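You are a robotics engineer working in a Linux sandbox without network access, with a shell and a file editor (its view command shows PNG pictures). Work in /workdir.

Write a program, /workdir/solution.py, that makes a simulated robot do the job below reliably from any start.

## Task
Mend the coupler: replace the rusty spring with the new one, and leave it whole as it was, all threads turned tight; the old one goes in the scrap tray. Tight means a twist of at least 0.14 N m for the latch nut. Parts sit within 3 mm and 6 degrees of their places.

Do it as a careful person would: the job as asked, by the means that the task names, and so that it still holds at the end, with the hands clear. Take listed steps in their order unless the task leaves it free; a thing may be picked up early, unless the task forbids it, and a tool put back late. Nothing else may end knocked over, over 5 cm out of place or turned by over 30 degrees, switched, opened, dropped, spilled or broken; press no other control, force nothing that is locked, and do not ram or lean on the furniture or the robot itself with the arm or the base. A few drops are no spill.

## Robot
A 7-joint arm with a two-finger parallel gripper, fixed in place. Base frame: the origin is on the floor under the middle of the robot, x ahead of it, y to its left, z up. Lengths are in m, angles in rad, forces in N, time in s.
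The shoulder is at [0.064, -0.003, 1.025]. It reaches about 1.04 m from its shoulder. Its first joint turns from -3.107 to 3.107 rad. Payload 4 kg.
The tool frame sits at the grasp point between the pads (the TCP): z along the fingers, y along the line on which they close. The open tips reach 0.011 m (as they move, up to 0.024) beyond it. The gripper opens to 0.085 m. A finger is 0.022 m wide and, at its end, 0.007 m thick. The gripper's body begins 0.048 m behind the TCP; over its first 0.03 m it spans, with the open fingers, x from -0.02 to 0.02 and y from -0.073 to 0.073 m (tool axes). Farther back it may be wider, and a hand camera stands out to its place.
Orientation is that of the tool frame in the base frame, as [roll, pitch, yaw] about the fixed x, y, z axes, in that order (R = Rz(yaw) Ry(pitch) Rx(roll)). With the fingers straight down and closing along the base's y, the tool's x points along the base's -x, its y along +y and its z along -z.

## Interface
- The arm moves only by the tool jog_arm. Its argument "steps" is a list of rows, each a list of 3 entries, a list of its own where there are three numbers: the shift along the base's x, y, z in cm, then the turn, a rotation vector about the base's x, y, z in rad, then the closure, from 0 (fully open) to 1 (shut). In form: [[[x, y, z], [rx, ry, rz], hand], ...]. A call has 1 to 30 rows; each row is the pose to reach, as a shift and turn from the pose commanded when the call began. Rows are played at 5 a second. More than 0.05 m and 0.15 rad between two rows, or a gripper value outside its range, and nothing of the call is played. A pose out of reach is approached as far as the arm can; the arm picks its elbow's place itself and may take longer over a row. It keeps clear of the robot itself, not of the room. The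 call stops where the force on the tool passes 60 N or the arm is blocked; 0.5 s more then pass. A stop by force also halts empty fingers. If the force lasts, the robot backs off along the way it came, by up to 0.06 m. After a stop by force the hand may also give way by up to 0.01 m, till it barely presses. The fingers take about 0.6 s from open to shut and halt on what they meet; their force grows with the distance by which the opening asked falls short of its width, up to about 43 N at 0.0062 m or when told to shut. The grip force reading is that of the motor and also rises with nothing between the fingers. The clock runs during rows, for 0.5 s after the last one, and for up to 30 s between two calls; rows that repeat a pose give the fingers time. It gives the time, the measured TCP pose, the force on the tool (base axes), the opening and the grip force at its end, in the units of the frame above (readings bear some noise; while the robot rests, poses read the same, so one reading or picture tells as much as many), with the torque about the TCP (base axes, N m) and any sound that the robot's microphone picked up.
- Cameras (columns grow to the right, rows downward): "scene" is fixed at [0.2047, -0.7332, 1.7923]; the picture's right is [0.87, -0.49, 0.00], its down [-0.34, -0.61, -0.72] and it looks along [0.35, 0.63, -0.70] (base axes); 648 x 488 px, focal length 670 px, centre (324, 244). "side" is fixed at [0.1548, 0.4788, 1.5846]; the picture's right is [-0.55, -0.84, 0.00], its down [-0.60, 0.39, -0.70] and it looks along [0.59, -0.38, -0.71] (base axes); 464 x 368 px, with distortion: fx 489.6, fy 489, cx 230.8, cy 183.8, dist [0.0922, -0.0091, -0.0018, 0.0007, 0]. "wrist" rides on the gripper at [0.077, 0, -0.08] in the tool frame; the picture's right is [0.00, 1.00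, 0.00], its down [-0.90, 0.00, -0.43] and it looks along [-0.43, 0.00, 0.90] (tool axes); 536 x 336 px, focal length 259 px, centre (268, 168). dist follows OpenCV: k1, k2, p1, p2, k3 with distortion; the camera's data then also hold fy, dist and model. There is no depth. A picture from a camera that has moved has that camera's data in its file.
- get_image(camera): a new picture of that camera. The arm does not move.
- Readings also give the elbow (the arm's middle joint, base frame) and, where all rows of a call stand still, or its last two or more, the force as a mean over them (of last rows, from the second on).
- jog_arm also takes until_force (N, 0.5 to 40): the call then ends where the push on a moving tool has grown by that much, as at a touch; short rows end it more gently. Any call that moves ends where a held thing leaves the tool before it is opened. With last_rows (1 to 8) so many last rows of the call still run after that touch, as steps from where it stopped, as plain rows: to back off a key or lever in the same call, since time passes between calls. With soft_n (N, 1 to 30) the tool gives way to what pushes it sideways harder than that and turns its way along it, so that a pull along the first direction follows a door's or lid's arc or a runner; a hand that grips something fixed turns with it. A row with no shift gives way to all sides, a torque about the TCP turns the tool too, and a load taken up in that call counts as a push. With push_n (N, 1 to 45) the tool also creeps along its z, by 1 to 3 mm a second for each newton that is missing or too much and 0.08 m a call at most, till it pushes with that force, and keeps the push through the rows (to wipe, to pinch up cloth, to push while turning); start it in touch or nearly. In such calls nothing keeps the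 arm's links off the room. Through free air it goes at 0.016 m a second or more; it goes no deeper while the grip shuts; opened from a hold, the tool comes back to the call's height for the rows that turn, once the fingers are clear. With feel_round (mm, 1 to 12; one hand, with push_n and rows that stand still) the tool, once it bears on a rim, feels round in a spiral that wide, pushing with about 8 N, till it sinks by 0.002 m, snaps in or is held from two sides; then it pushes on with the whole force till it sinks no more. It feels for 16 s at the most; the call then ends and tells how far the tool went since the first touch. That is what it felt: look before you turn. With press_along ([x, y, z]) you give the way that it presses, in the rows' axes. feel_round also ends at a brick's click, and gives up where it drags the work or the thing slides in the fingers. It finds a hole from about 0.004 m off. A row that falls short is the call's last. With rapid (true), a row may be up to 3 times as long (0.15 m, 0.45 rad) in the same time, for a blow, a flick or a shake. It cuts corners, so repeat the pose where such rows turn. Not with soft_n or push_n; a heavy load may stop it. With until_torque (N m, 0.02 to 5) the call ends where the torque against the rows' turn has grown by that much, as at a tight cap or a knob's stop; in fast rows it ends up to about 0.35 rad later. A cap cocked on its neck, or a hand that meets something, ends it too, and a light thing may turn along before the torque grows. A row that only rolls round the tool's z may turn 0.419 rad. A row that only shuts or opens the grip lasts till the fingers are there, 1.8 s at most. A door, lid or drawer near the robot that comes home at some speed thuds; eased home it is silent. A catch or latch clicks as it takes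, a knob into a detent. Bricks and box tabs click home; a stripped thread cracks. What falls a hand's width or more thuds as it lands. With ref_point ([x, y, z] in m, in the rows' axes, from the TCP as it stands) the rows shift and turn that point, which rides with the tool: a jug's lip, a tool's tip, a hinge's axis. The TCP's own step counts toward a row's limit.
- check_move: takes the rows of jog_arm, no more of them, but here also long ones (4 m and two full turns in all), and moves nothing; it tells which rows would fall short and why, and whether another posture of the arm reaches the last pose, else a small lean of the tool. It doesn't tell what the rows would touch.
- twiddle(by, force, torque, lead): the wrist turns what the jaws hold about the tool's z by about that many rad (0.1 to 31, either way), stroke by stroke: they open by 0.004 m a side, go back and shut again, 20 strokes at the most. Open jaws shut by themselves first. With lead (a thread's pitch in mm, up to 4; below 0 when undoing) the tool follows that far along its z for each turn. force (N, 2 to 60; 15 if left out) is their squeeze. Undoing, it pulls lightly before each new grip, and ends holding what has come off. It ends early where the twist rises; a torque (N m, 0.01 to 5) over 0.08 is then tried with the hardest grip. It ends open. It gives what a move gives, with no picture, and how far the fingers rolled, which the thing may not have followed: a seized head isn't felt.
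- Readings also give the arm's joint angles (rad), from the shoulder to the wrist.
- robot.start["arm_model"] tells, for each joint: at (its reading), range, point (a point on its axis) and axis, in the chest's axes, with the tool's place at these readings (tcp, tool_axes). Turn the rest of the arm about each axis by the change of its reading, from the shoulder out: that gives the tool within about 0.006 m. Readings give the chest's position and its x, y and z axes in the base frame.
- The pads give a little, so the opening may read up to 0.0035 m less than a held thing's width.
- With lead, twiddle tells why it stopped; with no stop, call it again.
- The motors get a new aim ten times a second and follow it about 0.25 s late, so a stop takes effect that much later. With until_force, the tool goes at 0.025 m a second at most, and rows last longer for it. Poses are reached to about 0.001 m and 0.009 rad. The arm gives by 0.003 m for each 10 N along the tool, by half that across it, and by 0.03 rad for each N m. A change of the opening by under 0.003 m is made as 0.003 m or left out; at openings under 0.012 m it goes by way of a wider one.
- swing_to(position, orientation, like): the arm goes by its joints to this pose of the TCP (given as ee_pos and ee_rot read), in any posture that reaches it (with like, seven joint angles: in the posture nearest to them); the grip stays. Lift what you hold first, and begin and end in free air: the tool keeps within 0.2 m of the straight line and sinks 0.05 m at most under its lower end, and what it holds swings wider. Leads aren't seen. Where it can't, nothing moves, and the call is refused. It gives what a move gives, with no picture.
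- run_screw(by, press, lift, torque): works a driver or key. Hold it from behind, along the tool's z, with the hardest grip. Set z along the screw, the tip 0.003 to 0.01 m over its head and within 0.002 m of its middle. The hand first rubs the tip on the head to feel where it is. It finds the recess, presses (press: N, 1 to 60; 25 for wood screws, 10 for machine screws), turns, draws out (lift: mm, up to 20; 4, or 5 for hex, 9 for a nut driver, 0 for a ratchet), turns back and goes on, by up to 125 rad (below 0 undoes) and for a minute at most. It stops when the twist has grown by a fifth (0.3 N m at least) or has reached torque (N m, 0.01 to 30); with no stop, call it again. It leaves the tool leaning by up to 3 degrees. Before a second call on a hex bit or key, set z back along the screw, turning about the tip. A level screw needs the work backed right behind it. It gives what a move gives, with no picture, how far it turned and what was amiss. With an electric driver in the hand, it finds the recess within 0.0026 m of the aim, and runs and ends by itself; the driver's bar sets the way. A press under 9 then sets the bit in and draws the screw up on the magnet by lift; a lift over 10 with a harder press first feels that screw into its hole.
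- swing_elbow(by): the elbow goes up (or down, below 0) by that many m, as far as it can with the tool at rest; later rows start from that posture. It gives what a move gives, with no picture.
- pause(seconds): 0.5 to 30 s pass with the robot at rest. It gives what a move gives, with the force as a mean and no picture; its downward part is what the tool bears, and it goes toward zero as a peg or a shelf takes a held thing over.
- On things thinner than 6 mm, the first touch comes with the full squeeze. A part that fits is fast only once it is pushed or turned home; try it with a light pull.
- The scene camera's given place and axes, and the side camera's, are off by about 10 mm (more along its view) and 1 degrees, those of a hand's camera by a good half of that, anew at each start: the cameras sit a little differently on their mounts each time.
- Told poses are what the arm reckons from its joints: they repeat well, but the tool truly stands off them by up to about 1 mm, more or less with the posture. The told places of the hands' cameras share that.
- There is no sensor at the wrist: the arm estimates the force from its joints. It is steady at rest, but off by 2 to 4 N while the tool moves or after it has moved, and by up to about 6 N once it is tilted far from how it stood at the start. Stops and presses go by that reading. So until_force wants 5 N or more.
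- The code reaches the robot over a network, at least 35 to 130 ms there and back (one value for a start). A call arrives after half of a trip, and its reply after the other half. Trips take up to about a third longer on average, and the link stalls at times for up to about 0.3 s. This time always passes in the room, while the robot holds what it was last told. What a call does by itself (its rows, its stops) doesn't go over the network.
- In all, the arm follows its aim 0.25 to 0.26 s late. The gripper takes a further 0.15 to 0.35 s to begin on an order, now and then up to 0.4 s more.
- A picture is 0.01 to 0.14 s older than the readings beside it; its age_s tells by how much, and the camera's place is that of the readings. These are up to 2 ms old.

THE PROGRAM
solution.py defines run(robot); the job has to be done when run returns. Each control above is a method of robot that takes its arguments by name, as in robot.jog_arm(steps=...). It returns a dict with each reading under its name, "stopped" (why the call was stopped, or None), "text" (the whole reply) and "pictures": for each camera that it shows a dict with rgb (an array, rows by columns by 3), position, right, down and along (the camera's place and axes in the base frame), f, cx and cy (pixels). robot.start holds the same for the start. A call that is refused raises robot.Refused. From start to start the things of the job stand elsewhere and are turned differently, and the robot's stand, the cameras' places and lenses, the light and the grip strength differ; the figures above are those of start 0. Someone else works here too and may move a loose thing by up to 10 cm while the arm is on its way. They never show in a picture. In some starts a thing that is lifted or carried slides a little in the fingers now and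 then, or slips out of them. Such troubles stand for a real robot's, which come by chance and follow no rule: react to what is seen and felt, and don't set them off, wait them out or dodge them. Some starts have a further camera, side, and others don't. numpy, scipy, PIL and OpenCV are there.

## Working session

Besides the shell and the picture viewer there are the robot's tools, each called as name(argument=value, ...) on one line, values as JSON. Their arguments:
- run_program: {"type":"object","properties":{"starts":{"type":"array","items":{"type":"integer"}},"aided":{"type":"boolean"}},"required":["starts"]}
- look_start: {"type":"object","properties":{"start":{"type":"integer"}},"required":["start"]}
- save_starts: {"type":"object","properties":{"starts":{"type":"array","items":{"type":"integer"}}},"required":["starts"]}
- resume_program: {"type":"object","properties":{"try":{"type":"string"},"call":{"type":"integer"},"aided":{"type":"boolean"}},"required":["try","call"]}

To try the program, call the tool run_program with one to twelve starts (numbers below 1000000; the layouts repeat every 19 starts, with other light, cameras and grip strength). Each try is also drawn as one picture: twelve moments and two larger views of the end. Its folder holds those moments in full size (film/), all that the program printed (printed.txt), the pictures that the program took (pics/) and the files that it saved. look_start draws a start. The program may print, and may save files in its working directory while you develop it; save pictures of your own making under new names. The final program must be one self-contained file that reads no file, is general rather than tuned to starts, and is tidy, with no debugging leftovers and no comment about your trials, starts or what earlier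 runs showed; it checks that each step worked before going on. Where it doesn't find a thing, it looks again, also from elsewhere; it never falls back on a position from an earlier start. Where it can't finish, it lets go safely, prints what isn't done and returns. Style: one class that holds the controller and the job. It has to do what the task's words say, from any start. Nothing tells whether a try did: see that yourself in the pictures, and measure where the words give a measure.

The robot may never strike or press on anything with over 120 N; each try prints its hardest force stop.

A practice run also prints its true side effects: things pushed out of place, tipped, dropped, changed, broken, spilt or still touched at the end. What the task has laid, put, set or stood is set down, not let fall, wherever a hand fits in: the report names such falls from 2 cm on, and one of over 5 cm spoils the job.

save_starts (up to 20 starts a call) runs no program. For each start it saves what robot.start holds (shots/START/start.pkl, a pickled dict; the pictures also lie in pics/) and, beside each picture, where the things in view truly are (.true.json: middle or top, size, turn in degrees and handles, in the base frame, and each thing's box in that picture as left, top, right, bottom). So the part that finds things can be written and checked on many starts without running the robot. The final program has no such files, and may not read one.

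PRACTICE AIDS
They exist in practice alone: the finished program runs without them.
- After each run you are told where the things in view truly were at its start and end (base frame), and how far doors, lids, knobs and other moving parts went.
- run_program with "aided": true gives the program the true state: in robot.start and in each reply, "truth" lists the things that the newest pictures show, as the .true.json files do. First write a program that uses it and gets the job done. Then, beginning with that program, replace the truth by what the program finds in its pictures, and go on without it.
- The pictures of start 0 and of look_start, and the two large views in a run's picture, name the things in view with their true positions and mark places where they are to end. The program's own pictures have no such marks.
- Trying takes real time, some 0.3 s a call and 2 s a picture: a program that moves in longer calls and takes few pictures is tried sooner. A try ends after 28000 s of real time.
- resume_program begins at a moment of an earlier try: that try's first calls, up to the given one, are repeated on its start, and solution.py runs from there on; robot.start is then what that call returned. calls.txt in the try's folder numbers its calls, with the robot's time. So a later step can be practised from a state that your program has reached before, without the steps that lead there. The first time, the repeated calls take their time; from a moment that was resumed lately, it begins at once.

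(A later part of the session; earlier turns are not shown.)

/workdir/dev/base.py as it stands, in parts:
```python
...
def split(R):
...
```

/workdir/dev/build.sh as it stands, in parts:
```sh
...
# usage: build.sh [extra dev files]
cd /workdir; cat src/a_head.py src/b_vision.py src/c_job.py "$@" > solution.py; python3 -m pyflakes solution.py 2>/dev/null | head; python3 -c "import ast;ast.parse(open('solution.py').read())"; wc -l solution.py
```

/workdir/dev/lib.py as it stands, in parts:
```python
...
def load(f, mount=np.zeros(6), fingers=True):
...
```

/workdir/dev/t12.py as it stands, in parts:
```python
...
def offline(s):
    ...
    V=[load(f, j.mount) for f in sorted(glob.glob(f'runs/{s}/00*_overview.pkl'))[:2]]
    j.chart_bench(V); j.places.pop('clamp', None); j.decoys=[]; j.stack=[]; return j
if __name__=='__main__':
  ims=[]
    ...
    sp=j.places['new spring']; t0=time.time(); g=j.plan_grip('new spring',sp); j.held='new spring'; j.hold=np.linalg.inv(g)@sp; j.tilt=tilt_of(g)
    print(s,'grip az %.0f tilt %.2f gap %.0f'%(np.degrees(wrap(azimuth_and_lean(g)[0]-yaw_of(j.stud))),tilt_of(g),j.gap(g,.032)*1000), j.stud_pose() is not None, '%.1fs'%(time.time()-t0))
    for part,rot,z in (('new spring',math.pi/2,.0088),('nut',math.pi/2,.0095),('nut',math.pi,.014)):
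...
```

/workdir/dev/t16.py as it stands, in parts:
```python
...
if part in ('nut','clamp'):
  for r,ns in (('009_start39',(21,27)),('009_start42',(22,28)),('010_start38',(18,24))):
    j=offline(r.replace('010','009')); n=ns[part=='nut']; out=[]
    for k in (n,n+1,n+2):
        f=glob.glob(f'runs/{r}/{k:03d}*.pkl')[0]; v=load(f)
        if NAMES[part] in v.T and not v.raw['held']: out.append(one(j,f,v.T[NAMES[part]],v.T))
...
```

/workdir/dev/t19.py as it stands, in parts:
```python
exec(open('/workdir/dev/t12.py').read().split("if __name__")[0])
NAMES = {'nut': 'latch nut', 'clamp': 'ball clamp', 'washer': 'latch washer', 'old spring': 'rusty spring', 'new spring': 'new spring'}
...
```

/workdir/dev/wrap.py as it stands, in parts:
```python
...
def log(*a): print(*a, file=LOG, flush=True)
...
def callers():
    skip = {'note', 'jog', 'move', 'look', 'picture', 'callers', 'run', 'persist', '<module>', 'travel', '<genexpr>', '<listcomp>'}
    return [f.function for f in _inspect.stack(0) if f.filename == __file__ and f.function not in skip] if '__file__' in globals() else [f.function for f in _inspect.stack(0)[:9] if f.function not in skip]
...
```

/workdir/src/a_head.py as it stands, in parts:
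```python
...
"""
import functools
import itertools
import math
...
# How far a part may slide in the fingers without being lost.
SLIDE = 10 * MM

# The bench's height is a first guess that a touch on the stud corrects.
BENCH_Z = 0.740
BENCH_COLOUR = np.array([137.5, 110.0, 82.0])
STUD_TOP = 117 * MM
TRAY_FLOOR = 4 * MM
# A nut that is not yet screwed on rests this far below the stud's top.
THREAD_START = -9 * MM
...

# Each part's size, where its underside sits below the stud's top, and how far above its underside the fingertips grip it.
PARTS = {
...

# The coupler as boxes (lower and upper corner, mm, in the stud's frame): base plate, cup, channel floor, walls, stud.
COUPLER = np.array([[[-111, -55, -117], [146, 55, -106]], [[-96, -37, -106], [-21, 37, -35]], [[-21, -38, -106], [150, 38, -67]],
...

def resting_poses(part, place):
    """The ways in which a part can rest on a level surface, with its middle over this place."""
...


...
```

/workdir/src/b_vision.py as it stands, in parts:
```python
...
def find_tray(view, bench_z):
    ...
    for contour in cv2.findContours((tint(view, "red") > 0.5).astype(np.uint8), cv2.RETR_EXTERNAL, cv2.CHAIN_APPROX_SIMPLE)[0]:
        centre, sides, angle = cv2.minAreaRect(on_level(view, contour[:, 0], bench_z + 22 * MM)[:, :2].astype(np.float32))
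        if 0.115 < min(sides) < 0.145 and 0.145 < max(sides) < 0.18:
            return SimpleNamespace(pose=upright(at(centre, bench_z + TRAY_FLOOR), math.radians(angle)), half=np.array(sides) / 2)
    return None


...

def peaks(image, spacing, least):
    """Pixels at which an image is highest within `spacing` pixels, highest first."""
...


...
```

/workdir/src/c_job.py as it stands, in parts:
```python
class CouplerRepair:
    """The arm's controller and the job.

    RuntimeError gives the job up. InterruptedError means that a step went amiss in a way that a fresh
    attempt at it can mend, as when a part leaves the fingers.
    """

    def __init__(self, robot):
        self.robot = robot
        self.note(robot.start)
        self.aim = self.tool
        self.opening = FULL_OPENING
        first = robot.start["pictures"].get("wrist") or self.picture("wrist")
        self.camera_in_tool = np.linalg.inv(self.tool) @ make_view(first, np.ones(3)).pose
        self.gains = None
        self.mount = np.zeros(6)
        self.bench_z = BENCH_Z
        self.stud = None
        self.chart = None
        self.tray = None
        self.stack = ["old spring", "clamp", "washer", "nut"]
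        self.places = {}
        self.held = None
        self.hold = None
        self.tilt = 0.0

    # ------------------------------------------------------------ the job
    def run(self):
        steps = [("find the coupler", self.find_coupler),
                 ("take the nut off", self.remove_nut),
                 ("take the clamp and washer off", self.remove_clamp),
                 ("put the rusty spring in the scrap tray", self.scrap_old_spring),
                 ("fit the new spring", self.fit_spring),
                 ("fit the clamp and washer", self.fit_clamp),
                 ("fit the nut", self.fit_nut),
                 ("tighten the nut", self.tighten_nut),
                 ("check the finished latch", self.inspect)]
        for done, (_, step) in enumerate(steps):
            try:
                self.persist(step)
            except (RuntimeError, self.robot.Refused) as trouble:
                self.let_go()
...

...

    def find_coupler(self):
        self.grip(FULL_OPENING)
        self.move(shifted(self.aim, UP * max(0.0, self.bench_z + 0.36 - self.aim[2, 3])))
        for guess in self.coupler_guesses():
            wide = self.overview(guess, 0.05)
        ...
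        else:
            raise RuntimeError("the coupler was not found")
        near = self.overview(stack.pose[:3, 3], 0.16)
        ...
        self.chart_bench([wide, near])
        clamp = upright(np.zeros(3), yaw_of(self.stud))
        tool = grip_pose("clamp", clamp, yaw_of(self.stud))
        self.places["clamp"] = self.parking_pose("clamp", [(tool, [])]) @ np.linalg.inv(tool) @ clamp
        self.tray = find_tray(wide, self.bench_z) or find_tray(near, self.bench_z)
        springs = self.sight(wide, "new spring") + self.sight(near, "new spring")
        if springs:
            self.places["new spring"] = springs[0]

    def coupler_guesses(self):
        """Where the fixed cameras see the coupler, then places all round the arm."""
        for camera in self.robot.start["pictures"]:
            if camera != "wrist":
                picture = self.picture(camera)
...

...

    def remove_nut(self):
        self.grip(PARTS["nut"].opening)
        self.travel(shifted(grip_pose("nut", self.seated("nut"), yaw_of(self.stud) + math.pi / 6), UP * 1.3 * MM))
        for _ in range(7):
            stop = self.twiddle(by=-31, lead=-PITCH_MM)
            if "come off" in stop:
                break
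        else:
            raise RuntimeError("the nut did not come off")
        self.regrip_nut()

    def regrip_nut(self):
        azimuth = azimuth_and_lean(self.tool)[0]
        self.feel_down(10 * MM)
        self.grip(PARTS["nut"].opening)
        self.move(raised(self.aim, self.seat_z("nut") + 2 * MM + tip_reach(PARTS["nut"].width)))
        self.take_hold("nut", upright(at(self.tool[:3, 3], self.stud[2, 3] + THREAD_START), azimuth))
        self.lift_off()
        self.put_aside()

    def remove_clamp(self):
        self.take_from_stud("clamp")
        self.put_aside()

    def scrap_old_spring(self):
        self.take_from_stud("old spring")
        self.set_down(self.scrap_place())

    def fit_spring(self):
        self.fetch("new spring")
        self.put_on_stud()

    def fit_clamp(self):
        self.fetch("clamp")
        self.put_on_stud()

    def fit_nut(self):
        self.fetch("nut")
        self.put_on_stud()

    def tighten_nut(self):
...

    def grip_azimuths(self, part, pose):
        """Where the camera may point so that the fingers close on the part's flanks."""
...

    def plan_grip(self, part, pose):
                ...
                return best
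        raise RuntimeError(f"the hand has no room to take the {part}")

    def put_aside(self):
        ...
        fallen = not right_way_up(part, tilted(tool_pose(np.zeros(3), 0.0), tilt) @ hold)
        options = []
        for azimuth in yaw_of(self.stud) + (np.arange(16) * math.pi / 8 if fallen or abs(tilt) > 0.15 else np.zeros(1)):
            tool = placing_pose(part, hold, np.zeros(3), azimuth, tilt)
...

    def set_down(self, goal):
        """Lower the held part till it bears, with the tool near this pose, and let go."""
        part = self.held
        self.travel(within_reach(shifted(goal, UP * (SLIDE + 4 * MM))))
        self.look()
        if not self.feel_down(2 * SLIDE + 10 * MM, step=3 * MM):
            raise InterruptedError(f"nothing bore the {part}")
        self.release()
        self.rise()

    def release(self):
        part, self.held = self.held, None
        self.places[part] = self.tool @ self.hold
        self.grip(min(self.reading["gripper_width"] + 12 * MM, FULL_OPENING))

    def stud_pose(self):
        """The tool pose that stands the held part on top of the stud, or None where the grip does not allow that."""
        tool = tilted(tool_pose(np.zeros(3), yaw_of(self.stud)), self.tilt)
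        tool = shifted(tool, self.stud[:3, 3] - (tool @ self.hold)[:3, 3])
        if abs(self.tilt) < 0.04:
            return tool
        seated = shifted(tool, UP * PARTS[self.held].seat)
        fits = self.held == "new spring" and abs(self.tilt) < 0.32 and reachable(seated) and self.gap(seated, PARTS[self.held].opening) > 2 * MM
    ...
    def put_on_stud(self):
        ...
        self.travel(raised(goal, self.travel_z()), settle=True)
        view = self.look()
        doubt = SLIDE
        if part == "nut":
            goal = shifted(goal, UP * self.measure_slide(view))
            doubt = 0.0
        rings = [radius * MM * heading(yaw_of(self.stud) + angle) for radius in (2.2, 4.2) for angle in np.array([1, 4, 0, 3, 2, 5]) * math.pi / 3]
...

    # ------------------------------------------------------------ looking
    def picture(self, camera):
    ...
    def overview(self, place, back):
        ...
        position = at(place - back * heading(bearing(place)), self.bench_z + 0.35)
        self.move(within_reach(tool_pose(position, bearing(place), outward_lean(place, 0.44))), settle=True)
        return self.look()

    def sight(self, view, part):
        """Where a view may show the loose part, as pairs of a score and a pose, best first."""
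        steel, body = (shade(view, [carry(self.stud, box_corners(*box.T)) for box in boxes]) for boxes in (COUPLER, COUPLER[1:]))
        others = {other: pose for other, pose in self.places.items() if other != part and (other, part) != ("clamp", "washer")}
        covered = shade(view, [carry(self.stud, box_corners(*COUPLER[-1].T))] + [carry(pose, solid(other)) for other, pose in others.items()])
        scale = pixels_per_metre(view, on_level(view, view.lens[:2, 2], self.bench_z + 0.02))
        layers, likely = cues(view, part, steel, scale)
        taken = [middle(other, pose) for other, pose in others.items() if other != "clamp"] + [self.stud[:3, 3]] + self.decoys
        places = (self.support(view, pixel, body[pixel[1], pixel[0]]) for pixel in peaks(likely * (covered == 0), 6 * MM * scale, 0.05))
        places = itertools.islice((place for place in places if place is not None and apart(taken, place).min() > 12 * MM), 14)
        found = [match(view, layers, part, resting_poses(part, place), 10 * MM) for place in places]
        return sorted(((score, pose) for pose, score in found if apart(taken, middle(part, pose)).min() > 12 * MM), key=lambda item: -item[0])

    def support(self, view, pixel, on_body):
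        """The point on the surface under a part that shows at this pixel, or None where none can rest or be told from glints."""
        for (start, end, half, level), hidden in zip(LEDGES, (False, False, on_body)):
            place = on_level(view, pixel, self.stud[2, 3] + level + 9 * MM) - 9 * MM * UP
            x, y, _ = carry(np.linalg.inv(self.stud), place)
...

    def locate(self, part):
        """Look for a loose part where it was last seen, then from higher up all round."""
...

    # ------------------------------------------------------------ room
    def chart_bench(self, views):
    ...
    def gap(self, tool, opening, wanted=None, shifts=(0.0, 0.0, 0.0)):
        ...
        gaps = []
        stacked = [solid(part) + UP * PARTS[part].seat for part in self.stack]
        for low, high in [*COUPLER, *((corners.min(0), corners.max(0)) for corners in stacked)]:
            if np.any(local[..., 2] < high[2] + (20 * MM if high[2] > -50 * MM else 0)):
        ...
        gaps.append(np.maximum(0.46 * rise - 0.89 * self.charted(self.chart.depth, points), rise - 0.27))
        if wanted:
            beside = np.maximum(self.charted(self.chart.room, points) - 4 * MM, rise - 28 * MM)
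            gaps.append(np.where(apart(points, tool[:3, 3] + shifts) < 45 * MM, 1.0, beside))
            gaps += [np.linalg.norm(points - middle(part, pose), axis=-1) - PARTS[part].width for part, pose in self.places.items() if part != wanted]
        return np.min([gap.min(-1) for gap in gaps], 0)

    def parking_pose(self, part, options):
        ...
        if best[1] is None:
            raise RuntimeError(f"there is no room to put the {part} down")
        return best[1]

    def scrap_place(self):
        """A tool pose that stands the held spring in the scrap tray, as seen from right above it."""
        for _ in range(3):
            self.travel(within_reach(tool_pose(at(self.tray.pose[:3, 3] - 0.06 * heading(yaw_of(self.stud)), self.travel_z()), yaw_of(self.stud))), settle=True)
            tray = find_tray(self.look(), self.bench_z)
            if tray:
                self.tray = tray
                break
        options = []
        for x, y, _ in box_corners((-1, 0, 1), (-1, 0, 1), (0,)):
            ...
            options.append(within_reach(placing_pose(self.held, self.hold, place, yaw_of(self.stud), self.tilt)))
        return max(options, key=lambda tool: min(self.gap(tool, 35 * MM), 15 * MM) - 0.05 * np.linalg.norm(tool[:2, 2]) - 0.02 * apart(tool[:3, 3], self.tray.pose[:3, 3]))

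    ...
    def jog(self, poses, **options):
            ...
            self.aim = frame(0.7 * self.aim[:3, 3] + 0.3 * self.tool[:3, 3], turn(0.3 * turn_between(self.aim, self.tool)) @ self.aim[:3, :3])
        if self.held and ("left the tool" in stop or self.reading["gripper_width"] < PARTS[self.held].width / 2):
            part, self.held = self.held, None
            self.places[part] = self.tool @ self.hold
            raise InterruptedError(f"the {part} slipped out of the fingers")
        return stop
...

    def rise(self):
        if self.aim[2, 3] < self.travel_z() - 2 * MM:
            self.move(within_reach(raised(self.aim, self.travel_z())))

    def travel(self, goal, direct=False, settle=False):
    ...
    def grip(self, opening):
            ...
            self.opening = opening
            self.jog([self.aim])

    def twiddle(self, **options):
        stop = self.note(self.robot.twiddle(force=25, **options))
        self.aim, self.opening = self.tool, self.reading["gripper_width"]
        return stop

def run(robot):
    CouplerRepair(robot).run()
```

```bash
cd /workdir && mkdir -p src2 && cp src/* src2/ && python3 - <<'EOF'
s=open('src/c_job.py').read()
def cut(s,a,b,new):
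    i=s.index(a); k=s.index(b,i); return s[:i]+new+s[k:]

s=cut(s,'    """The arm\'s controller and the job.','    def find_coupler(self):','''    """The arm's controller and the job.

    InterruptedError means that a step went amiss in a way that a fresh attempt at it can mend, as when
    a part leaves the fingers. LookupError means that a thing cannot be found or got at. Each step
    starts from what is known of the parts: `places` has the poses of those at rest, and `doubtful`
    where to look first for those that have to be looked for. A washer in neither rides on the clamp.
    """

    def __init__(self, robot):
        self.robot = robot
        self.troubles = (InterruptedError, LookupError, robot.Refused)
        self.note(robot.start)
        self.aim = self.tool
        self.opening = FULL_OPENING
        first = robot.start["pictures"].get("wrist") or self.picture("wrist")
        self.camera_in_tool = np.linalg.inv(self.tool) @ make_view(first, np.ones(3)).pose
        self.gains = None
        self.mount = np.zeros(6)
        self.bench_z = BENCH_Z
        self.stud = None
        self.chart = None
        self.tray = None
        self.places = {}
        self.doubtful = {}
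        self.misses = []
        self.held = None
        self.hold = None
        self.tilt = 0.0

    # ------------------------------------------------------------ the job
    def run(self):
        steps = [("find the coupler", self.find_coupler),
                 ("take the nut off", self.remove_nut),
                 ("take the clamp and washer off", self.remove_clamp),
                 ("put the rusty spring in the scrap tray", self.scrap_old_spring),
                 ("fit the new spring, the clamp and the washer", self.assemble),
                 ("fit and tighten the nut", self.fasten_nut)]
        for done, (_, step) in enumerate(steps):
            try:
                self.persist(step)
            except self.troubles as trouble:
                self.let_go()
                print(f"Stopped because {trouble}. Not done: " + "; ".join(name for name, _ in steps[done:]) + ".")
                return
        print("The coupler is mended and the rusty spring is in the scrap tray.")

    def persist(self, step, retries=8):
        for _ in range(retries):
            try:
                return step()
            except InterruptedError as trouble:
                print(f"Trying again, since {trouble}.")
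                self.let_go()
        return step()

''')
s=s.replace('raise RuntimeError("the coupler was not found")','raise LookupError("the coupler was not found")')
s=cut(s,'        clamp = upright(np.zeros(3), yaw_of(self.stud))\n','    def coupler_guesses','''        self.tray = find_tray(wide, self.bench_z) or find_tray(near, self.bench_z)
        self.places = {part: self.seated(part) for part in ("old spring", "clamp", "washer", "nut")}
        sightings = sorted(self.sight(wide, "new spring") + self.sight(near, "new spring"), key=lambda item: -item[0])
        if sightings and sightings[0][0] > 0.8:
            self.places["new spring"] = sightings[0][1]
        else:
            self.doubtful["new spring"] = self.stud[:3, 3]

''')
s=cut(s,'    def remove_nut(self):','    def grip_azimuths','''    def remove_nut(self):
        self.trace()
        if not self.on_stud("nut"):
            return
        if "come off" not in self.turn_nut(math.pi / 6, 1.3 * MM, "come off", by=-31, lead=-PITCH_MM):
            raise LookupError("the nut did not come off")
        # The free nut is rested on its thread and gripped deeper.
        self.feel_down(10 * MM)
        self.grip(PARTS["nut"].opening)
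        self.move(raised(self.aim, self.seat_z("nut") + 2 * MM + tip_reach(PARTS["nut"].width)))
        self.take_hold("nut", upright(at(self.tool[:3, 3], self.stud[2, 3] + THREAD_START), azimuth_and_lean(self.tool)[0]))
        self.lift_off()
        self.put_aside()

    def remove_clamp(self):
        self.trace()
        if self.on_stud("clamp"):
            self.take_from_stud("clamp")
            self.put_aside()

    def scrap_old_spring(self):
        part = "old spring"
        self.trace()
        try:
            self.take(part)
        except LookupError:
            if not self.in_tray(part):
                raise
            return
        self.set_down(self.scrap_place())
        self.locate(part)
        if not self.in_tray(part):
            raise InterruptedError("the rusty spring is not in the scrap tray")

    def assemble(self, parts=("new spring", "clamp", "washer")):
        """Put on the stud those of these parts that do not yet sit right."""
        for part in parts:
            self.gather()
            if not self.fitted(part):
                self.fetch(part)
                self.put_on_stud()
                self.trace()
                if not self.fitted(part):
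                    raise InterruptedError(f"the {part} does not sit right")

    def fasten_nut(self):
        self.assemble(("new spring", "clamp", "washer", "nut"))
        tight = "torque" in self.turn_nut(0.0, 3 * MM, "torque", by=31, lead=PITCH_MM, torque=TIGHT_TORQUE)
        self.doubt("clamp", "washer", "nut")
        self.trace()
        if not (tight and all(self.fitted(part) for part in ("clamp", "washer", "nut")) and self.places["nut"][2, 3] < self.seat_z("nut") + 4 * MM):
            self.remove_nut()
            raise InterruptedError("the latch did not come tight as it should")
        self.move(within_reach(tool_pose(self.stud[:3, 3] + UP * 0.13, yaw_of(self.stud))))

    def turn_nut(self, twist, lift, until, **turning):
        """Turn the nut, stroke by stroke, till the reason for a stop holds the words `until`; returns the last reason."""
        self.grip(PARTS["nut"].opening)
        self.travel(shifted(grip_pose("nut", self.places["nut"], yaw_of(self.stud) + twist), UP * lift))
        self.doubt("nut")
        for _ in range(7):
            stop = self.note(self.robot.twiddle(force=25, **turning))
            self.aim, self.opening = self.tool, self.reading["gripper_width"]
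            if until in stop:
                break
            if self.opening < PARTS["nut"].width + 3 * MM:
                raise InterruptedError("the nut was not between the fingers")
        return stop

    # ------------------------------------------------------------ where the parts are
    def seat_z(self, part):
        return self.bench_z + STUD_TOP + PARTS[part].seat

    def seated(self, part):
        return shifted(self.stud, UP * PARTS[part].seat)

    def on_stud(self, part):
        return part in self.places and apart(self.places[part][:3, 3], self.stud[:3, 3]) < 5 * MM

    def fitted(self, part):
        return self.on_stud(part) and (part != "clamp" or abs(wrap(yaw_of(self.places[part]) - yaw_of(self.stud))) < math.radians(4.5))

    def on_coupler(self, part, pose):
        x, y, _ = carry(np.linalg.inv(self.stud), middle(part, pose))
        start, end, half, _ = LEDGES[-1]
        return start < x < end and abs(y) < half

    def in_tray(self, part):
        if not self.tray or part not in self.places:
            return False
        return np.all(np.abs(carry(np.linalg.inv(self.tray.pose), middle(part, self.places[part]))[:2]) < self.tray.half)

    def doubt(self, *parts):
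        for part in parts:
            if part in self.places:
                self.doubtful[part] = middle(part, self.places.pop(part))

    def trace(self):
        """Look for the parts whose place is in doubt: on the stud if they were near it, and then all round."""
        near = [part for part in PARTS if part in self.doubtful and apart(self.doubtful[part], self.stud[:3, 3]) < 40 * MM]
        if near:
            self.travel(within_reach(tool_pose(self.stud[:3, 3] + UP * 40 * MM, yaw_of(self.stud))), settle=True)
            self.grip(60 * MM)
            view = self.look()
        for part in near:
            pose = find_on_stud(view, part, self.seated(part))
            if pose is not None and not (part == "new spring" and self.on_stud("old spring")):
                self.settle(part, pose)
        for part in list(self.doubtful):
            with contextlib.suppress(LookupError):
                self.locate(part)

    def settle(self, part, pose):
        self.doubtful.pop(part, None)
        self.places[part] = pose

    def gather(self):
        """Bring the parts that have fallen on the coupler out to the bench; the clamp comes off again if it is in the way."""
        self.trace()
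        for part in [*self.doubtful, *self.places]:
            if part in self.doubtful or (self.on_coupler(part, self.places[part]) and not self.on_stud(part)):
                try:
                    self.take(part)
                except LookupError as trouble:
                    if not self.on_stud("clamp") or self.on_stud("nut"):
                        raise
                    self.remove_clamp()
                    raise InterruptedError(f"{trouble} with the clamp on") from trouble
                self.put_aside()

    # ------------------------------------------------------------ handling parts
    def take(self, part):
        if self.on_stud(part):
            return self.take_from_stud(part)
        for _ in range(5):
            pose = self.locate(part)
            goal = self.plan_grip(part, pose)
            if goal is None:
                self.drag(part, pose)
                continue
            self.grip(min(opening_for(part, pose, goal) + 10 * MM, FULL_OPENING))
            self.travel(within_reach(raised(goal, highest(part, pose) + 38 * MM)), direct=True)
            seen = self.look_closely(part, pose)
            if seen is not None:
                return self.pick(part, seen, shifted(goal, middle(part, seen) - middle(part, pose)) if part != "clamp" else seen @ np.linalg.inv(pose) @ goal)
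        raise LookupError(f"the {part} could not be got at")

    def fetch(self, part):
        """Take a part so that it can go on the stud, first turning it over or bringing it nearer where need be."""
        for _ in range(8):
            self.take(part)
            if right_way_up(part, self.tool @ self.hold) and self.stud_pose() is not None:
                return
            self.put_aside()
        raise LookupError(f"the {part} could not be stood upright")

    def take_from_stud(self, part):
        pose = self.places[part]
        self.grip(PARTS[part].opening)
        self.pick(part, pose, grip_pose(part, pose, yaw_of(pose)))
        if part == "clamp" and self.on_stud("washer"):
            del self.places["washer"]
        self.lift_off()

    def lift_off(self):
        self.move(raised(self.aim, self.travel_z()), step=8 * MM)

    def pick(self, part, pose, goal):
        """Come down round a part with the fingers open, and shut them."""
        self.opening = opening_for(part, pose, goal)
        self.travel(within_reach(shifted(goal, UP * 25 * MM)), direct=True)
        if self.move(goal, step=5 * MM, until_force=6) and self.move(goal, step=3 * MM, until_force=8):
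            early = self.tool[2, 3] - goal[2, 3]
            if early > max(4 * MM, (highest(part, pose) - lowest(part, pose)) / 3):
                self.miss(part, pose, f"the fingers met something on the way to the {part}")
            self.move(shifted(goal, UP * (max(early, 0.0) + 0.5 * MM)), settle=True)
        self.take_hold(part, pose)

    def take_hold(self, part, pose):
        """Shut the fingers on a part that rests at this pose."""
        opening = self.opening
        self.grip(0)
        if self.reading["gripper_width"] < LEAST_WIDTH:
            self.grip(opening)
            self.miss(part, pose, f"the fingers missed the {part}")
        self.places.pop(part, None)
        self.doubtful.pop(part, None)
        self.held = part
        self.hold = np.linalg.inv(self.tool) @ pose
        self.hold[1, 3] -= middle(part, self.hold)[1]
        self.tilt = tilt_of(self.tool)

    def miss(self, part, pose, reason):
        self.misses.append(middle(part, pose))
        self.doubt(part)
        raise InterruptedError(reason)

    def drag(self, part, pose):
        """Press the shut fingers on a part that they have no room to take, and draw it into the open."""
        raise LookupError(f"the hand has no room to take the {part}")

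''')
s=s.replace('''        raise RuntimeError(f"the hand has no room to take the {part}")
''','''        return None
''')
s=cut(s,'    def set_down(self, goal):','    def stud_pose','''    def set_down(self, goal):
        """Lower the held part till it bears, with the tool near this pose, and let go."""
        part = self.held
        self.travel(within_reach(shifted(goal, UP * 40 * MM)))
        near = within_reach(shifted(goal, UP * (SLIDE + 4 * MM)))
        if self.move(near, step=5 * MM, until_force=6) and self.move(near, step=3 * MM, until_force=8):
            self.chart.room = np.minimum(self.chart.room, apart(self.chart.points, goal[:3, 3]))
            raise InterruptedError(f"something is in the place for the {part}")
        if not self.feel_down(2 * SLIDE + 10 * MM, step=3 * MM):
            raise InterruptedError(f"nothing bore the {part}")
        self.release()

    def release(self):
        part, self.held = self.held, None
        self.places[part] = self.tool @ self.hold
        self.grip(min(self.reading["gripper_width"] + 12 * MM, FULL_OPENING))
        self.rise()

''')
s=s.replace('''        view = self.look()
        doubt = SLIDE
        if part == "nut":
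            goal = shifted(goal, UP * self.measure_slide(view))
''','''        doubt = SLIDE
        if part == "nut":
            goal = shifted(goal, UP * self.measure_slide())
''')
s=cut(s,'''        self.release()
        self.places[part] = shifted(self.stud, UP * rest)''','    # ------------------------------------------------------------ looking','''        if self.tool[2, 3] > goal[2, 3] + rest + SLIDE + 3 * MM:
            raise InterruptedError(f"the {part} stuck on the stud")
        self.release()
        self.places[part] = shifted(self.stud, UP * rest)
        if part != "new spring":
            self.doubt(part)
        if part == "clamp" and "washer" not in self.places:
            self.doubtful.setdefault("washer", self.stud[:3, 3])

    def measure_slide(self):
        """How far the held part has slid toward the fingertips."""
        view = self.look()
        view.hidden[:] = 0
        fits = [fit_outline(view, [(self.held, 0)], view.tool @ shifted(self.hold, UP * slide), [0.5 * MM, 0.5 * MM, 4 * MM, 0.01, 0.03, 0.01])
                for slide in np.linspace(-SLIDE, SLIDE, 5)]
        pose, share, _ = max(fits, key=lambda fit: fit[1])
        return (np.linalg.inv(view.tool) @ pose)[2, 3] - self.hold[2, 3] if share > 0.5 else 0.0

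    def let_go(self):
        """Put down whatever is held, in the open or else right where it is, and take the hand up."""
        for _ in range(3):
            with contextlib.suppress(*self.troubles):
                if self.held:
                    self.put_aside()
        with contextlib.suppress(*self.troubles):
            if self.held:
                part = self.held
                self.feel_down(self.tool[2, 3] - self.bench_z, step=4 * MM)
                self.release()
                self.doubt(part)
            self.grip(min(self.reading["gripper_width"] + 12 * MM, FULL_OPENING))
            self.rise()

''')
s=s.replace("+ [self.stud[:3, 3]] + self.decoys\n","+ [self.stud[:3, 3]]\n        taken += [place for place in self.misses if np.sum(apart(self.misses, place) < 12 * MM) > 2]\n")
s=cut(s,'    def locate(self, part):','    # ------------------------------------------------------------ room','''    def look_at(self, place):
        """Look at a place from as low as the hand can pass, with the camera nearly over it."""
        tools = (within_reach(tool_pose(at(place - 20 * MM * heading(azimuth), self.travel_z() + lift), azimuth))
                 for lift in np.arange(6) * 0.04 for azimuth in yaw_of(self.stud) + np.array([0, 1, -1, 2]) * math.pi / 2)
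        for tool in tools:
            if self.gap(tool, self.opening) > 8 * MM:
                break
        self.travel(tool, direct=True)
        return self.look()

    def survey(self, expected):
        """Views of a place, then along the coupler, along its sides and from high up."""
        yield self.look_at(expected)
        self.grip(FULL_OPENING)
        for x, y in ((0.06, 0), (-0.05, 0), (-0.16, 0), (-0.03, 0.09), (0.13, 0.09), (0.19, 0), (0.13, -0.09), (-0.03, -0.09)):
            yield self.look_at(carry(self.stud, [x, y, 0]))
        for x in (0.0, -0.2, 0.2):
            yield self.overview(carry(self.stud, [x, 0, 0]), 0.1)

    def locate(self, part):
        """Find a loose part. Each sighting is checked from right above: clear ones at once, faint ones after the last view."""
        self.doubt(part)
        sure, sightings = PARTS[part].score, []
        for view in itertools.chain(self.survey(self.doubtful[part]), [None]):
            sightings = sorted(sightings + (self.sight(view, part) if view else []), key=lambda item: -item[0])
            while sightings and sightings[0][0] > sure + (0.08 if view else -0.12):
                place = middle(part, sightings[0][1])
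                sightings = [item for item in sightings if apart(middle(part, item[1]), place) > 15 * MM]
                above = view if view and apart(place + 20 * MM * heading(yaw_of(view.tool) + math.pi), view.tool[:3, 3]) < 10 * MM else self.look_at(place)
                for score, pose in self.sight(above, part):
                    if score > sure and apart(middle(part, pose), place) < 25 * MM:
                        self.settle(part, pose)
                        return pose
        raise LookupError(f"the {part} was not found")

    def look_closely(self, part, pose):
        """The part's exact pose as seen from just above it, or None where it is no longer there."""
        view = self.look()
        layers, _ = cues(view, part, self.cover(view, COUPLER), pixels_per_metre(view, pose[:3, 3]))
        place = at(middle(part, pose), lowest(part, pose))
        alike = [other for other in resting_poses(part, place) if other[:3, 2] @ pose[:3, 2] > 0.9]
        seen, score = match(view, layers, part, alike, 8 * MM)
        if score < PARTS[part].score - 0.1 or apart(seen[:3, 3], pose[:3, 3]) > 10 * MM:
            return None
        if seen[2, 2] > 0.9:
            fit, share, _ = fit_outline(view, [(part, 0)], seen, [3 * MM, 3 * MM, 0.2 * MM, 0.005, 0.005, 0.1 if part == "clamp" else 0.001])
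            seen = upright(fit[:3, 3], yaw_of(fit)) if share > 0.5 else seen
        self.places[part] = seen
        return seen

    def cover(self, view, boxes):
        return shade(view, [carry(self.stud, box_corners(*box.T)) for box in boxes])

''')
s=s.replace("        steel, body = (shade(view, [carry(self.stud, box_corners(*box.T)) for box in boxes]) for boxes in (COUPLER, COUPLER[1:]))\n","        steel, body = self.cover(view, COUPLER), self.cover(view, COUPLER[1:])\n")
s=s.replace("        covered = shade(view, [carry(self.stud, box_corners(*COUPLER[-1].T))] + [carry(pose, solid(other)) for other, pose in others.items()])\n","        covered = self.cover(view, COUPLER[-1:]) | shade(view, [carry(pose, solid(other)) for other, pose in others.items()])\n")
s=s.replace("        stacked = [solid(part) + UP * PARTS[part].seat for part in self.stack]\n","        stacked = [carry(np.linalg.inv(self.stud) @ pose, solid(part)) for part, pose in self.places.items() if self.on_stud(part)]\n")
s=s.replace("for part, pose in self.places.items() if part != wanted]","for part, pose in self.places.items()\n                     if part != wanted and not self.on_stud(part)]")
s=s.replace('raise RuntimeError(f"there is no room to put the {part} down")','raise LookupError(f"there is no room to put the {part} down")')
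s=cut(s,'    def scrap_place(self):','        options = []\n        for x, y, _ in box_corners((-1, 0, 1)','''    def scrap_place(self):
        """A tool pose that puts the held spring in the scrap tray, which is looked at afresh."""
        last_seen = [self.tray.pose[:3, 3]] if self.tray else []
        views = itertools.chain((self.look_at(place - 40 * MM * heading(yaw_of(self.stud))) for place in last_seen),
                                (self.overview(place, 0.1) for place in last_seen + [carry(self.stud, [x, 0, 0]) for x in (0.25, 0.0, -0.25)]))
        self.tray = next(filter(None, (find_tray(view, self.bench_z) for view in views)), None)
        if not self.tray:
            raise LookupError("the scrap tray was not found")
''')
s=s.replace('''        if self.held and ("left the tool" in stop or self.reading["gripper_width"] < PARTS[self.held].width / 2):
            part, self.held = self.held, None
            self.places[part] = self.tool @ self.hold
''','''        if self.held and ("left the tool" in stop or self.reading["gripper_width"] < LEAST_WIDTH):
            part, self.held = self.held, None
            self.doubtful[part] = middle(part, self.tool @ self.hold)
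''')
s=cut(s,'    def twiddle(self, **options):','\n\ndef run(robot):','')
s=s.replace('''            self.jog([self.aim])



def run''','''            self.jog([self.aim])


def run''')
s=s.replace('''        self.move(within_reach(tool_pose(position, bearing(place), outward_lean(place, 0.44))), settle=True)
''','''        self.rise(position[2])
        self.move(within_reach(tool_pose(position, bearing(place), outward_lean(place, 0.44))), settle=True)
''')
s=s.replace('''    def rise(self):
        if self.aim[2, 3] < self.travel_z() - 2 * MM:
            self.move(within_reach(raised(self.aim, self.travel_z())))
''','''    def rise(self, z=0.0):
        z = max(z, self.travel_z())
        if self.aim[2, 3] < z - 2 * MM:
            self.move(within_reach(raised(self.aim, z)))
''')
s=s.replace('''        self.move(shifted(self.aim, UP * max(0.0, self.bench_z + 0.36 - self.aim[2, 3])))
''','''        self.rise(self.bench_z + 0.36)
''')
open('src/c_job.py','w').write(s)

s=open('src/a_head.py').read()
s=s.replace("import functools\n","import contextlib\nimport functools\n")
s=s.replace('''SLIDE = 10 * MM
''','''SLIDE = 10 * MM
# Fingers that shut farther than this hold no part.
LEAST_WIDTH = 11.5 * MM
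''')
s=cut(s,"# Each part's size,","# The coupler as boxes",'''# Each part's size, where its underside sits below the stud's top, how far above its underside the fingertips grip it,
# how wide they open for that, and the score at which a picture is taken to show it.
PARTS = {
    "old spring": SimpleNamespace(width=17.6 * MM, height=34 * MM, seat=-67 * MM, grip=18 * MM, opening=30 * MM, score=0.35),
    "new spring": SimpleNamespace(width=17.6 * MM, height=34 * MM, seat=-67 * MM, grip=18 * MM, opening=32 * MM, score=0.62),
    "clamp": SimpleNamespace(width=38 * MM, height=12 * MM, seat=-33 * MM, grip=1 * MM, opening=50 * MM, score=0.45),
    "washer": SimpleNamespace(width=30 * MM, height=3 * MM, seat=-21 * MM, grip=0.5 * MM, opening=42 * MM, score=0.6),
    "nut": SimpleNamespace(width=19 * MM, height=14 * MM, seat=-18 * MM, grip=1 * MM, opening=32 * MM, score=0.5),
}

''')
s=s.replace('''def resting_poses(''','''def highest(part, pose):
    return carry(pose, solid(part))[:, 2].max()


def resting_poses(''')
open('src/a_head.py','w').write(s)

s=open('src/b_vision.py').read()
s=s.replace('''def peaks(image''','''def find_on_stud(view, part, seat):
    """The pose of a part that a view shows on the stud, at or near its seat, or None."""
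    if "spring" in part:
        layers, _ = cues(view, part, np.ones_like(view.hidden), pixels_per_metre(view, seat[:3, 3]))
        return seat if match(view, layers, part, [seat], 2 * MM)[1] > PARTS[part].score - 0.1 else None
    guesses = [shifted(seat, UP * lift * MM) for lift in ((0, 5, 10) if part == "nut" else (0,))]
    if part == "clamp":
        guesses = [seat, match_clamp(view, seat[:3, 3], 0.06)[0]]
    spread = [2 * MM, 2 * MM, 3 * MM if part == "nut" else 0.5 * MM, 0.02, 0.02, 0.1]
    if part == "nut":
        spread[:2] = 0.3 * MM, 0.3 * MM
    pose, share, _ = max((fit_outline(view, [(part, 0)], guess, spread) for guess in guesses), key=lambda fit: fit[1])
    return upright(at(seat[:3, 3], pose[2, 3]), yaw_of(pose)) if share > 0.5 and apart(pose[:3, 3], seat[:3, 3]) < 5 * MM else None


def peaks(image''')
open('src/b_vision.py','w').write(s)
EOF
grep -n RuntimeError src/*.py; dev/build.sh
```

```text
1416 solution.py
```

```bash
cd /workdir && python3 - <<'EOF'
s=open('src/c_job.py').read()
def cut(s,a,b,new):
    i=s.index(a); k=s.index(b,i); return s[:i]+new+s[k:]
def rep(s,a,b):
    assert s.count(a)==1,(s.count(a),a); return s.replace(a,b)
s=cut(s,'''            goal = self.plan_grip(part, pose)
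            if goal is None:
                self.drag''','        raise LookupError(f"the {part} could not be got at")','''            goal = self.plan_grip(part, pose)
            if goal is not None:
                self.grip(min(opening_for(part, pose, goal) + 10 * MM, FULL_OPENING))
                self.travel(within_reach(raised(goal, highest(part, pose) + 38 * MM)), direct=True)
                pose = self.look_closely(part, pose)
                if pose is None:
                    continue
                goal = self.plan_grip(part, pose)
            if goal is not None:
                return self.pick(part, pose, goal)
            self.drag(part, pose)
''')
s=rep(s,"self.travel(within_reach(shifted(goal, UP * 25 * MM)), direct=True)","self.travel(within_reach(shifted(goal, UP * 25 * MM)), direct=not self.on_stud(part))")
s=rep(s,'''        raise LookupError(f"the hand has no room to take the {part}")
''','''        x, y, z = carry(np.linalg.inv(self.stud), middle(part, pose))
        shift = carry(self.stud, [0.09, 0, z] if z > -80 * MM else [x, math.copysign(0.095, y), z]) - middle(part, pose)
        top = at(middle(part, pose), highest(part, pose))
        tools = [tilted(tool_pose(top, azimuth), tilt) @ frame([side * MM, 0, -tip_reach(0)])
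                 for azimuth in yaw_of(self.stud) + np.arange(8) * math.pi / 4 for tilt in (0.0, 0.2, -0.2) for side in (0, 7, -7)]
        gaps = [self.gap(tool, 0.0, shifts=np.linspace(0, shift, 5)).min() if reachable(tool) else -1.0 for tool in tools]
        if max(gaps) < 0 or np.linalg.norm(shift) < 8 * MM:
            raise LookupError(f"the hand has no room to take the {part}")
        tool = tools[np.argmax(np.minimum(gaps, 4 * MM))]
        self.rise()
        self.grip(0)
        self.travel(shifted(tool, UP * 8 * MM))
        if self.feel_down(14 * MM):
            self.move(shifted(self.aim, shift), step=6 * MM, push_n=8)
        self.places[part] = shifted(pose, shift)
        self.rise()
        self.grip(PARTS[part].opening + 10 * MM)
''')
s=rep(s,'''        self.locate(part)
        if not self.in_tray(part):
            raise InterruptedError("the rusty spring is not in the scrap tray")
''','''        self.locate(part)
        if not self.in_tray(part):
            raise InterruptedError("the rusty spring is not in the scrap tray")
''')
s=rep(s,'''        sure, sightings = PARTS[part].score, []
        for view in itertools.chain(self.survey(self.doubtful[part]), [None]):''','''        expected, sure, sightings = self.doubtful[part], PARTS[part].score, []
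        for view in itertools.chain(self.survey(expected), [None]):''')
s=cut(s,'''                place = middle(part, sightings[0][1])
''','''                    if score > sure and apart''','''                best, place = sightings[0], middle(part, sightings[0][1])
                sightings = [item for item in sightings if apart(middle(part, item[1]), place) > 15 * MM]
                for score, pose in [best] if apart(place, expected) < 12 * MM else self.sight(self.look_at(place), part):
''')
s=rep(s,'''        if abs(self.tilt) < 0.04:
            return tool
''','''        if abs(self.tilt) < 0.04:
            return tool if self.held != "clamp" or self.hold[0, 0] > 0.99 else None
''')
s=rep(s,"min(self.gap(tool, 35 * MM), 15 * MM)","min(self.gap(tool, 35 * MM, self.held), 15 * MM)")
s=rep(s,'''        if wanted:
            beside''','''        if self.tray:
            rim = (np.abs(carry(np.linalg.inv(self.tray.pose), points)[..., :2]) - self.tray.half).max(-1)
            gaps.append(np.maximum(np.abs(rim) - 3 * MM, rise - TRAY_RIM))
        if wanted:
            beside''')
open('src/c_job.py','w').write(s)
s=open('src/a_head.py').read()
s=rep(s,"TRAY_FLOOR = 4 * MM\n","TRAY_FLOOR, TRAY_RIM = 4 * MM, 22 * MM\n")
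open('src/a_head.py','w').write(s)
s=open('src/b_vision.py').read()
s=rep(s,"bench_z + 22 * MM","bench_z + TRAY_RIM")
open('src/b_vision.py','w').write(s)
s=open('dev/t12.py').read()
s=s.replace("j.places.pop('clamp', None); j.decoys=[]; j.stack=[]; return j","j.places={k:v for k,v in j.places.items() if k=='new spring'}; j.misses=[]; j.doubtful={}; j.held=None; return j")
open('dev/t12.py','w').write(s)
s=open('dev/wrap.py').read()
s=s.replace('''    def let_go(self):''','''    def sight(self, view, part):
        r = super().sight(view, part); t = self.T.get(NAMES[part])
        log('      sight', part, *['%.2f %s up%.0f' % (s, carry(np.linalg.inv(self.stud), middle(part, p)) * 1000, p[2, 2]) for s, p in r[:3]], 'true', t and (carry(np.linalg.inv(self.stud), t['centre']) * 1000, t['tilt']))
        return r
    def settle(self, part, pose):
        log('      settle', part, carry(np.linalg.inv(self.stud), pose[:3, 3]) * 1000, 'yaw %.1f' % math.degrees(wrap(yaw_of(pose) - yaw_of(self.stud)))); super().settle(part, pose)
    def look_closely(self, part, pose):
        r = super().look_closely(part, pose); t = self.T.get(NAMES[part])
        log('      close', part, r is not None and (carry(r, [-.0095 * (part == 'clamp'), 0, PARTS[part].height / 2]) - (t['centre'] if t else 0)) * 1000); return r
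    def plan_grip(self, part, pose):
        g = super().plan_grip(part, pose)
        log('      plan', g is not None and 'az %.0f tilt %.2f side %.0f room %.1f' % (math.degrees(wrap(azimuth_and_lean(g)[0] - yaw_of(self.stud))), tilt_of(g), (middle(part, pose) - g[:3, 3]) @ g[:3, 0] * 1000, self.gap(g, opening_for(part, pose, g)) * 1000)); return g
    def put_on_stud(self):
        part = self.held; super().put_on_stud()
        if part == 'new spring':
            v = self.look(); s = self.seated(part); log('      springscore', match(v, cues(v, part, np.ones_like(v.hidden), pixels_per_metre(v, s[:3, 3]))[0], part, [s], 2 * MM)[1])
    def let_go(self):''')
s=s.replace("'travel', '<genexpr>'","'travel', 'look_at', 'survey', '<genexpr>'")
open('dev/wrap.py','w').write(s)
EOF
cat > dev/t20.py <<'EOF'
exec(open('/workdir/dev/t12.py').read().split("if __name__")[0])
for r in sorted(glob.glob('runs/009*')+glob.glob('runs/011*')+glob.glob('runs/012_start0')):
    j=offline(r[5:]); j.places.update({p:j.seated(p) for p in ('old spring','clamp','washer')}); out=[]
    def sd(goal): j.goal=goal
    j.set_down=sd
    for part in ('nut','clamp'):
        t0=time.time(); g=grip_pose(part,j.seated(part),yaw_of(j.stud)); j.places.pop(part,None); j.held=part; j.hold=np.linalg.inv(g)@j.seated(part); j.tilt=0
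        if part=='clamp': del j.places['washer']
        j.put_aside(); j.places[part]=j.goal@j.hold; out+=[part,(carry(np.linalg.inv(j.stud),j.goal[:3,3])*1000).round()[:2],'gap %.0f'%(1000*j.gap(j.goal,PARTS[part].opening+.01,part)),'%.1fs'%(time.time()-t0)]
    j.held=None
    for part in ('nut','clamp'):
        t0=time.time(); g=j.plan_grip(part,j.places[part]); out+=['| az %.0f tilt %.2f %.1fs'%(np.degrees(wrap(azimuth_and_lean(g)[0]-yaw_of(j.stud))),tilt_of(g),time.time()-t0)]
    print(r[5:],*out)
EOF
python3 dev/t20.py
cat > dev/t17.py <<'EOF'
exec(open('/workdir/dev/t12.py').read().split("if __name__")[0])
for r,L in (('009_start39',(10,12,20,26,32,33)),('009_start42',(6,8,21,27,33,34)),('010_start38',(2,4,17,23))):
    j=offline(r.replace('010','009'))
    for k,n in zip(L,('old','bare','new','clamp','nut','tight')):
        v=load(glob.glob(f'runs/{r}/{k:03d}*.pkl')[0]); R={p:find_on_stud(v,p,j.seated(p)) for p in PARTS}
        print(r,'%6s'%n,*['%s z%.1f yaw%.1f |'%(p,(q[2,3]-j.stud[2,3])*1000,np.degrees(wrap(yaw_of(q)-yaw_of(j.stud)))) for p,q in R.items() if q is not None])
EOF
python3 dev/t17.py
```

```text
009_start38 nut [ -13. -118.] gap 16 1.9s clamp [  80. -129.] gap 20 1.1s | az 0 tilt 0.00 0.3s | az 0 tilt 0.00 0.0s
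009_start39 nut [102. 123.] gap 14 0.6s clamp [249. 136.] gap 17 0.3s | az 0 tilt 0.00 0.3s | az 0 tilt 0.00 0.0s
009_start42 nut [-16. 118.] gap 15 0.5s clamp [ 137. -127.] gap 15 0.2s | az 0 tilt 0.00 0.3s | az 0 tilt 0.00 0.0s
009_start44 nut [  -6. -119.] gap 16 0.6s clamp [  88. -124.] gap 15 0.2s | az 0 tilt 0.00 0.2s | az 0 tilt 0.00 0.0s
011_start38 nut [ -13. -118.] gap 16 1.7s clamp [  80. -129.] gap 20 0.9s | az 0 tilt 0.00 0.3s | az 0 tilt 0.00 0.0s
011_start44 nut [  -6. -119.] gap 16 0.6s clamp [  88. -124.] gap 15 0.2s | az 0 tilt 0.00 0.2s | az 0 tilt 0.00 0.0s
011_start58 nut [138. 124.] gap 14 0.5s clamp [   4. -119.] gap 11 0.2s | az 0 tilt 0.00 0.3s | az 0 tilt 0.00 0.0s
011_start59 nut [ 64. 122.] gap 15 0.6s clamp [-148.   77.] gap 13 0.2s | az 0 tilt 0.00 0.3s | az 0 tilt 0.00 0.0s
009_start39    old old spring z-67.0 yaw0.0 |
009_start39   bare
009_start39    new new spring z-67.0 yaw0.0 |
009_start39  clamp clamp z-32.0 yaw-0.1 | washer z-19.6 yaw-0.0 |
009_start39    nut clamp z-31.5 yaw-0.0 | washer z-18.2 yaw0.0 | nut z-7.6 yaw18.4 |
009_start39  tight clamp z-31.7 yaw-0.1 | washer z-18.2 yaw0.1 | nut z-16.9 yaw0.0 |
009_start42    old old spring z-67.0 yaw0.0 |
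009_start42   bare
009_start42    new new spring z-67.0 yaw0.0 |
009_start42  clamp clamp z-32.3 yaw0.2 | washer z-20.0 yaw-0.0 |
009_start42    nut clamp z-32.0 yaw0.1 | washer z-17.5 yaw-0.2 | nut z-8.4 yaw5.4 |
009_start42  tight clamp z-32.5 yaw0.1 | washer z-19.4 yaw0.1 | nut z-18.2 yaw0.1 |
010_start38    old old spring z-67.0 yaw0.0 |
010_start38   bare
010_start38    new new spring z-67.0 yaw0.0 |
010_start38  clamp clamp z-31.5 yaw-0.2 | washer z-19.9 yaw0.1 |Traceback (most recent call last):
  File "/workdir/dev/t20.py", line 9, in <module>
    j.put_aside(); j.places[part]=j.goal@j.hold; out+=[part,(carry(np.linalg.inv(j.stud),j.goal[:3,3])*1000).round()[:2],'gap %.0f'%(1000*j.gap(j.goal,PARTS[part].opening+.01,part)),'%.1fs'%(time.time()-t0)]
    ~~~~~~~~~~~^^
  File "<string>", line 377, in put_aside
  File "<string>", line 641, in parking_pose
LookupError: there is no room to put the clamp down
```

```bash
cd /workdir && cat > dev/t21.py <<'EOF'
exec(open('/workdir/dev/t12.py').read().split("if __name__")[0])
ims=[]
for r in ('011_start60','011_start62','011_start65','011_start68','012_start0','011_start59'):
    j=offline(r); V=[load(f, j.mount) for f in sorted(glob.glob(f'runs/{r}/00*_overview.pkl'))[:2]]
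    im=np.clip(np.maximum(*[plan_view(v,v.rgb*(v.hidden==0)[...,None],at(j.stud[:3,3],j.bench_z),.6,.004)[0] for v in V]),0,255).astype(np.uint8)[:,:,::-1].copy()
    P=j.chart.points.reshape(-1,3); free=np.flatnonzero((j.chart.room.ravel()>.037)&(apart(P,j.stud[:3,3])<.4))[::2]
    for az,col in [(a,(0,160,255)) for a in np.arange(1,8)*math.pi/4]+[(0,(0,255,0))]:
        t=grip_pose('clamp',upright(np.zeros(3),yaw_of(j.stud)+az),yaw_of(j.stud)+az); f=free[reachable(t,P[free]+UP*.005)]
        ok=f[j.gap(t,.06,'clamp',P[f])>.003]; im.reshape(-1,3)[ok]=col
    c=((SHOULDER-j.chart.points[0,0])[:2]/.004).astype(int); cv2.circle(im,tuple(int(x) for x in c),180,(0,0,255),1)
    ims.append(im[30:270,30:270])
mont(ims,cols=3,s=2)
EOF
python3 dev/t21.py
```

```text
(no output)
```

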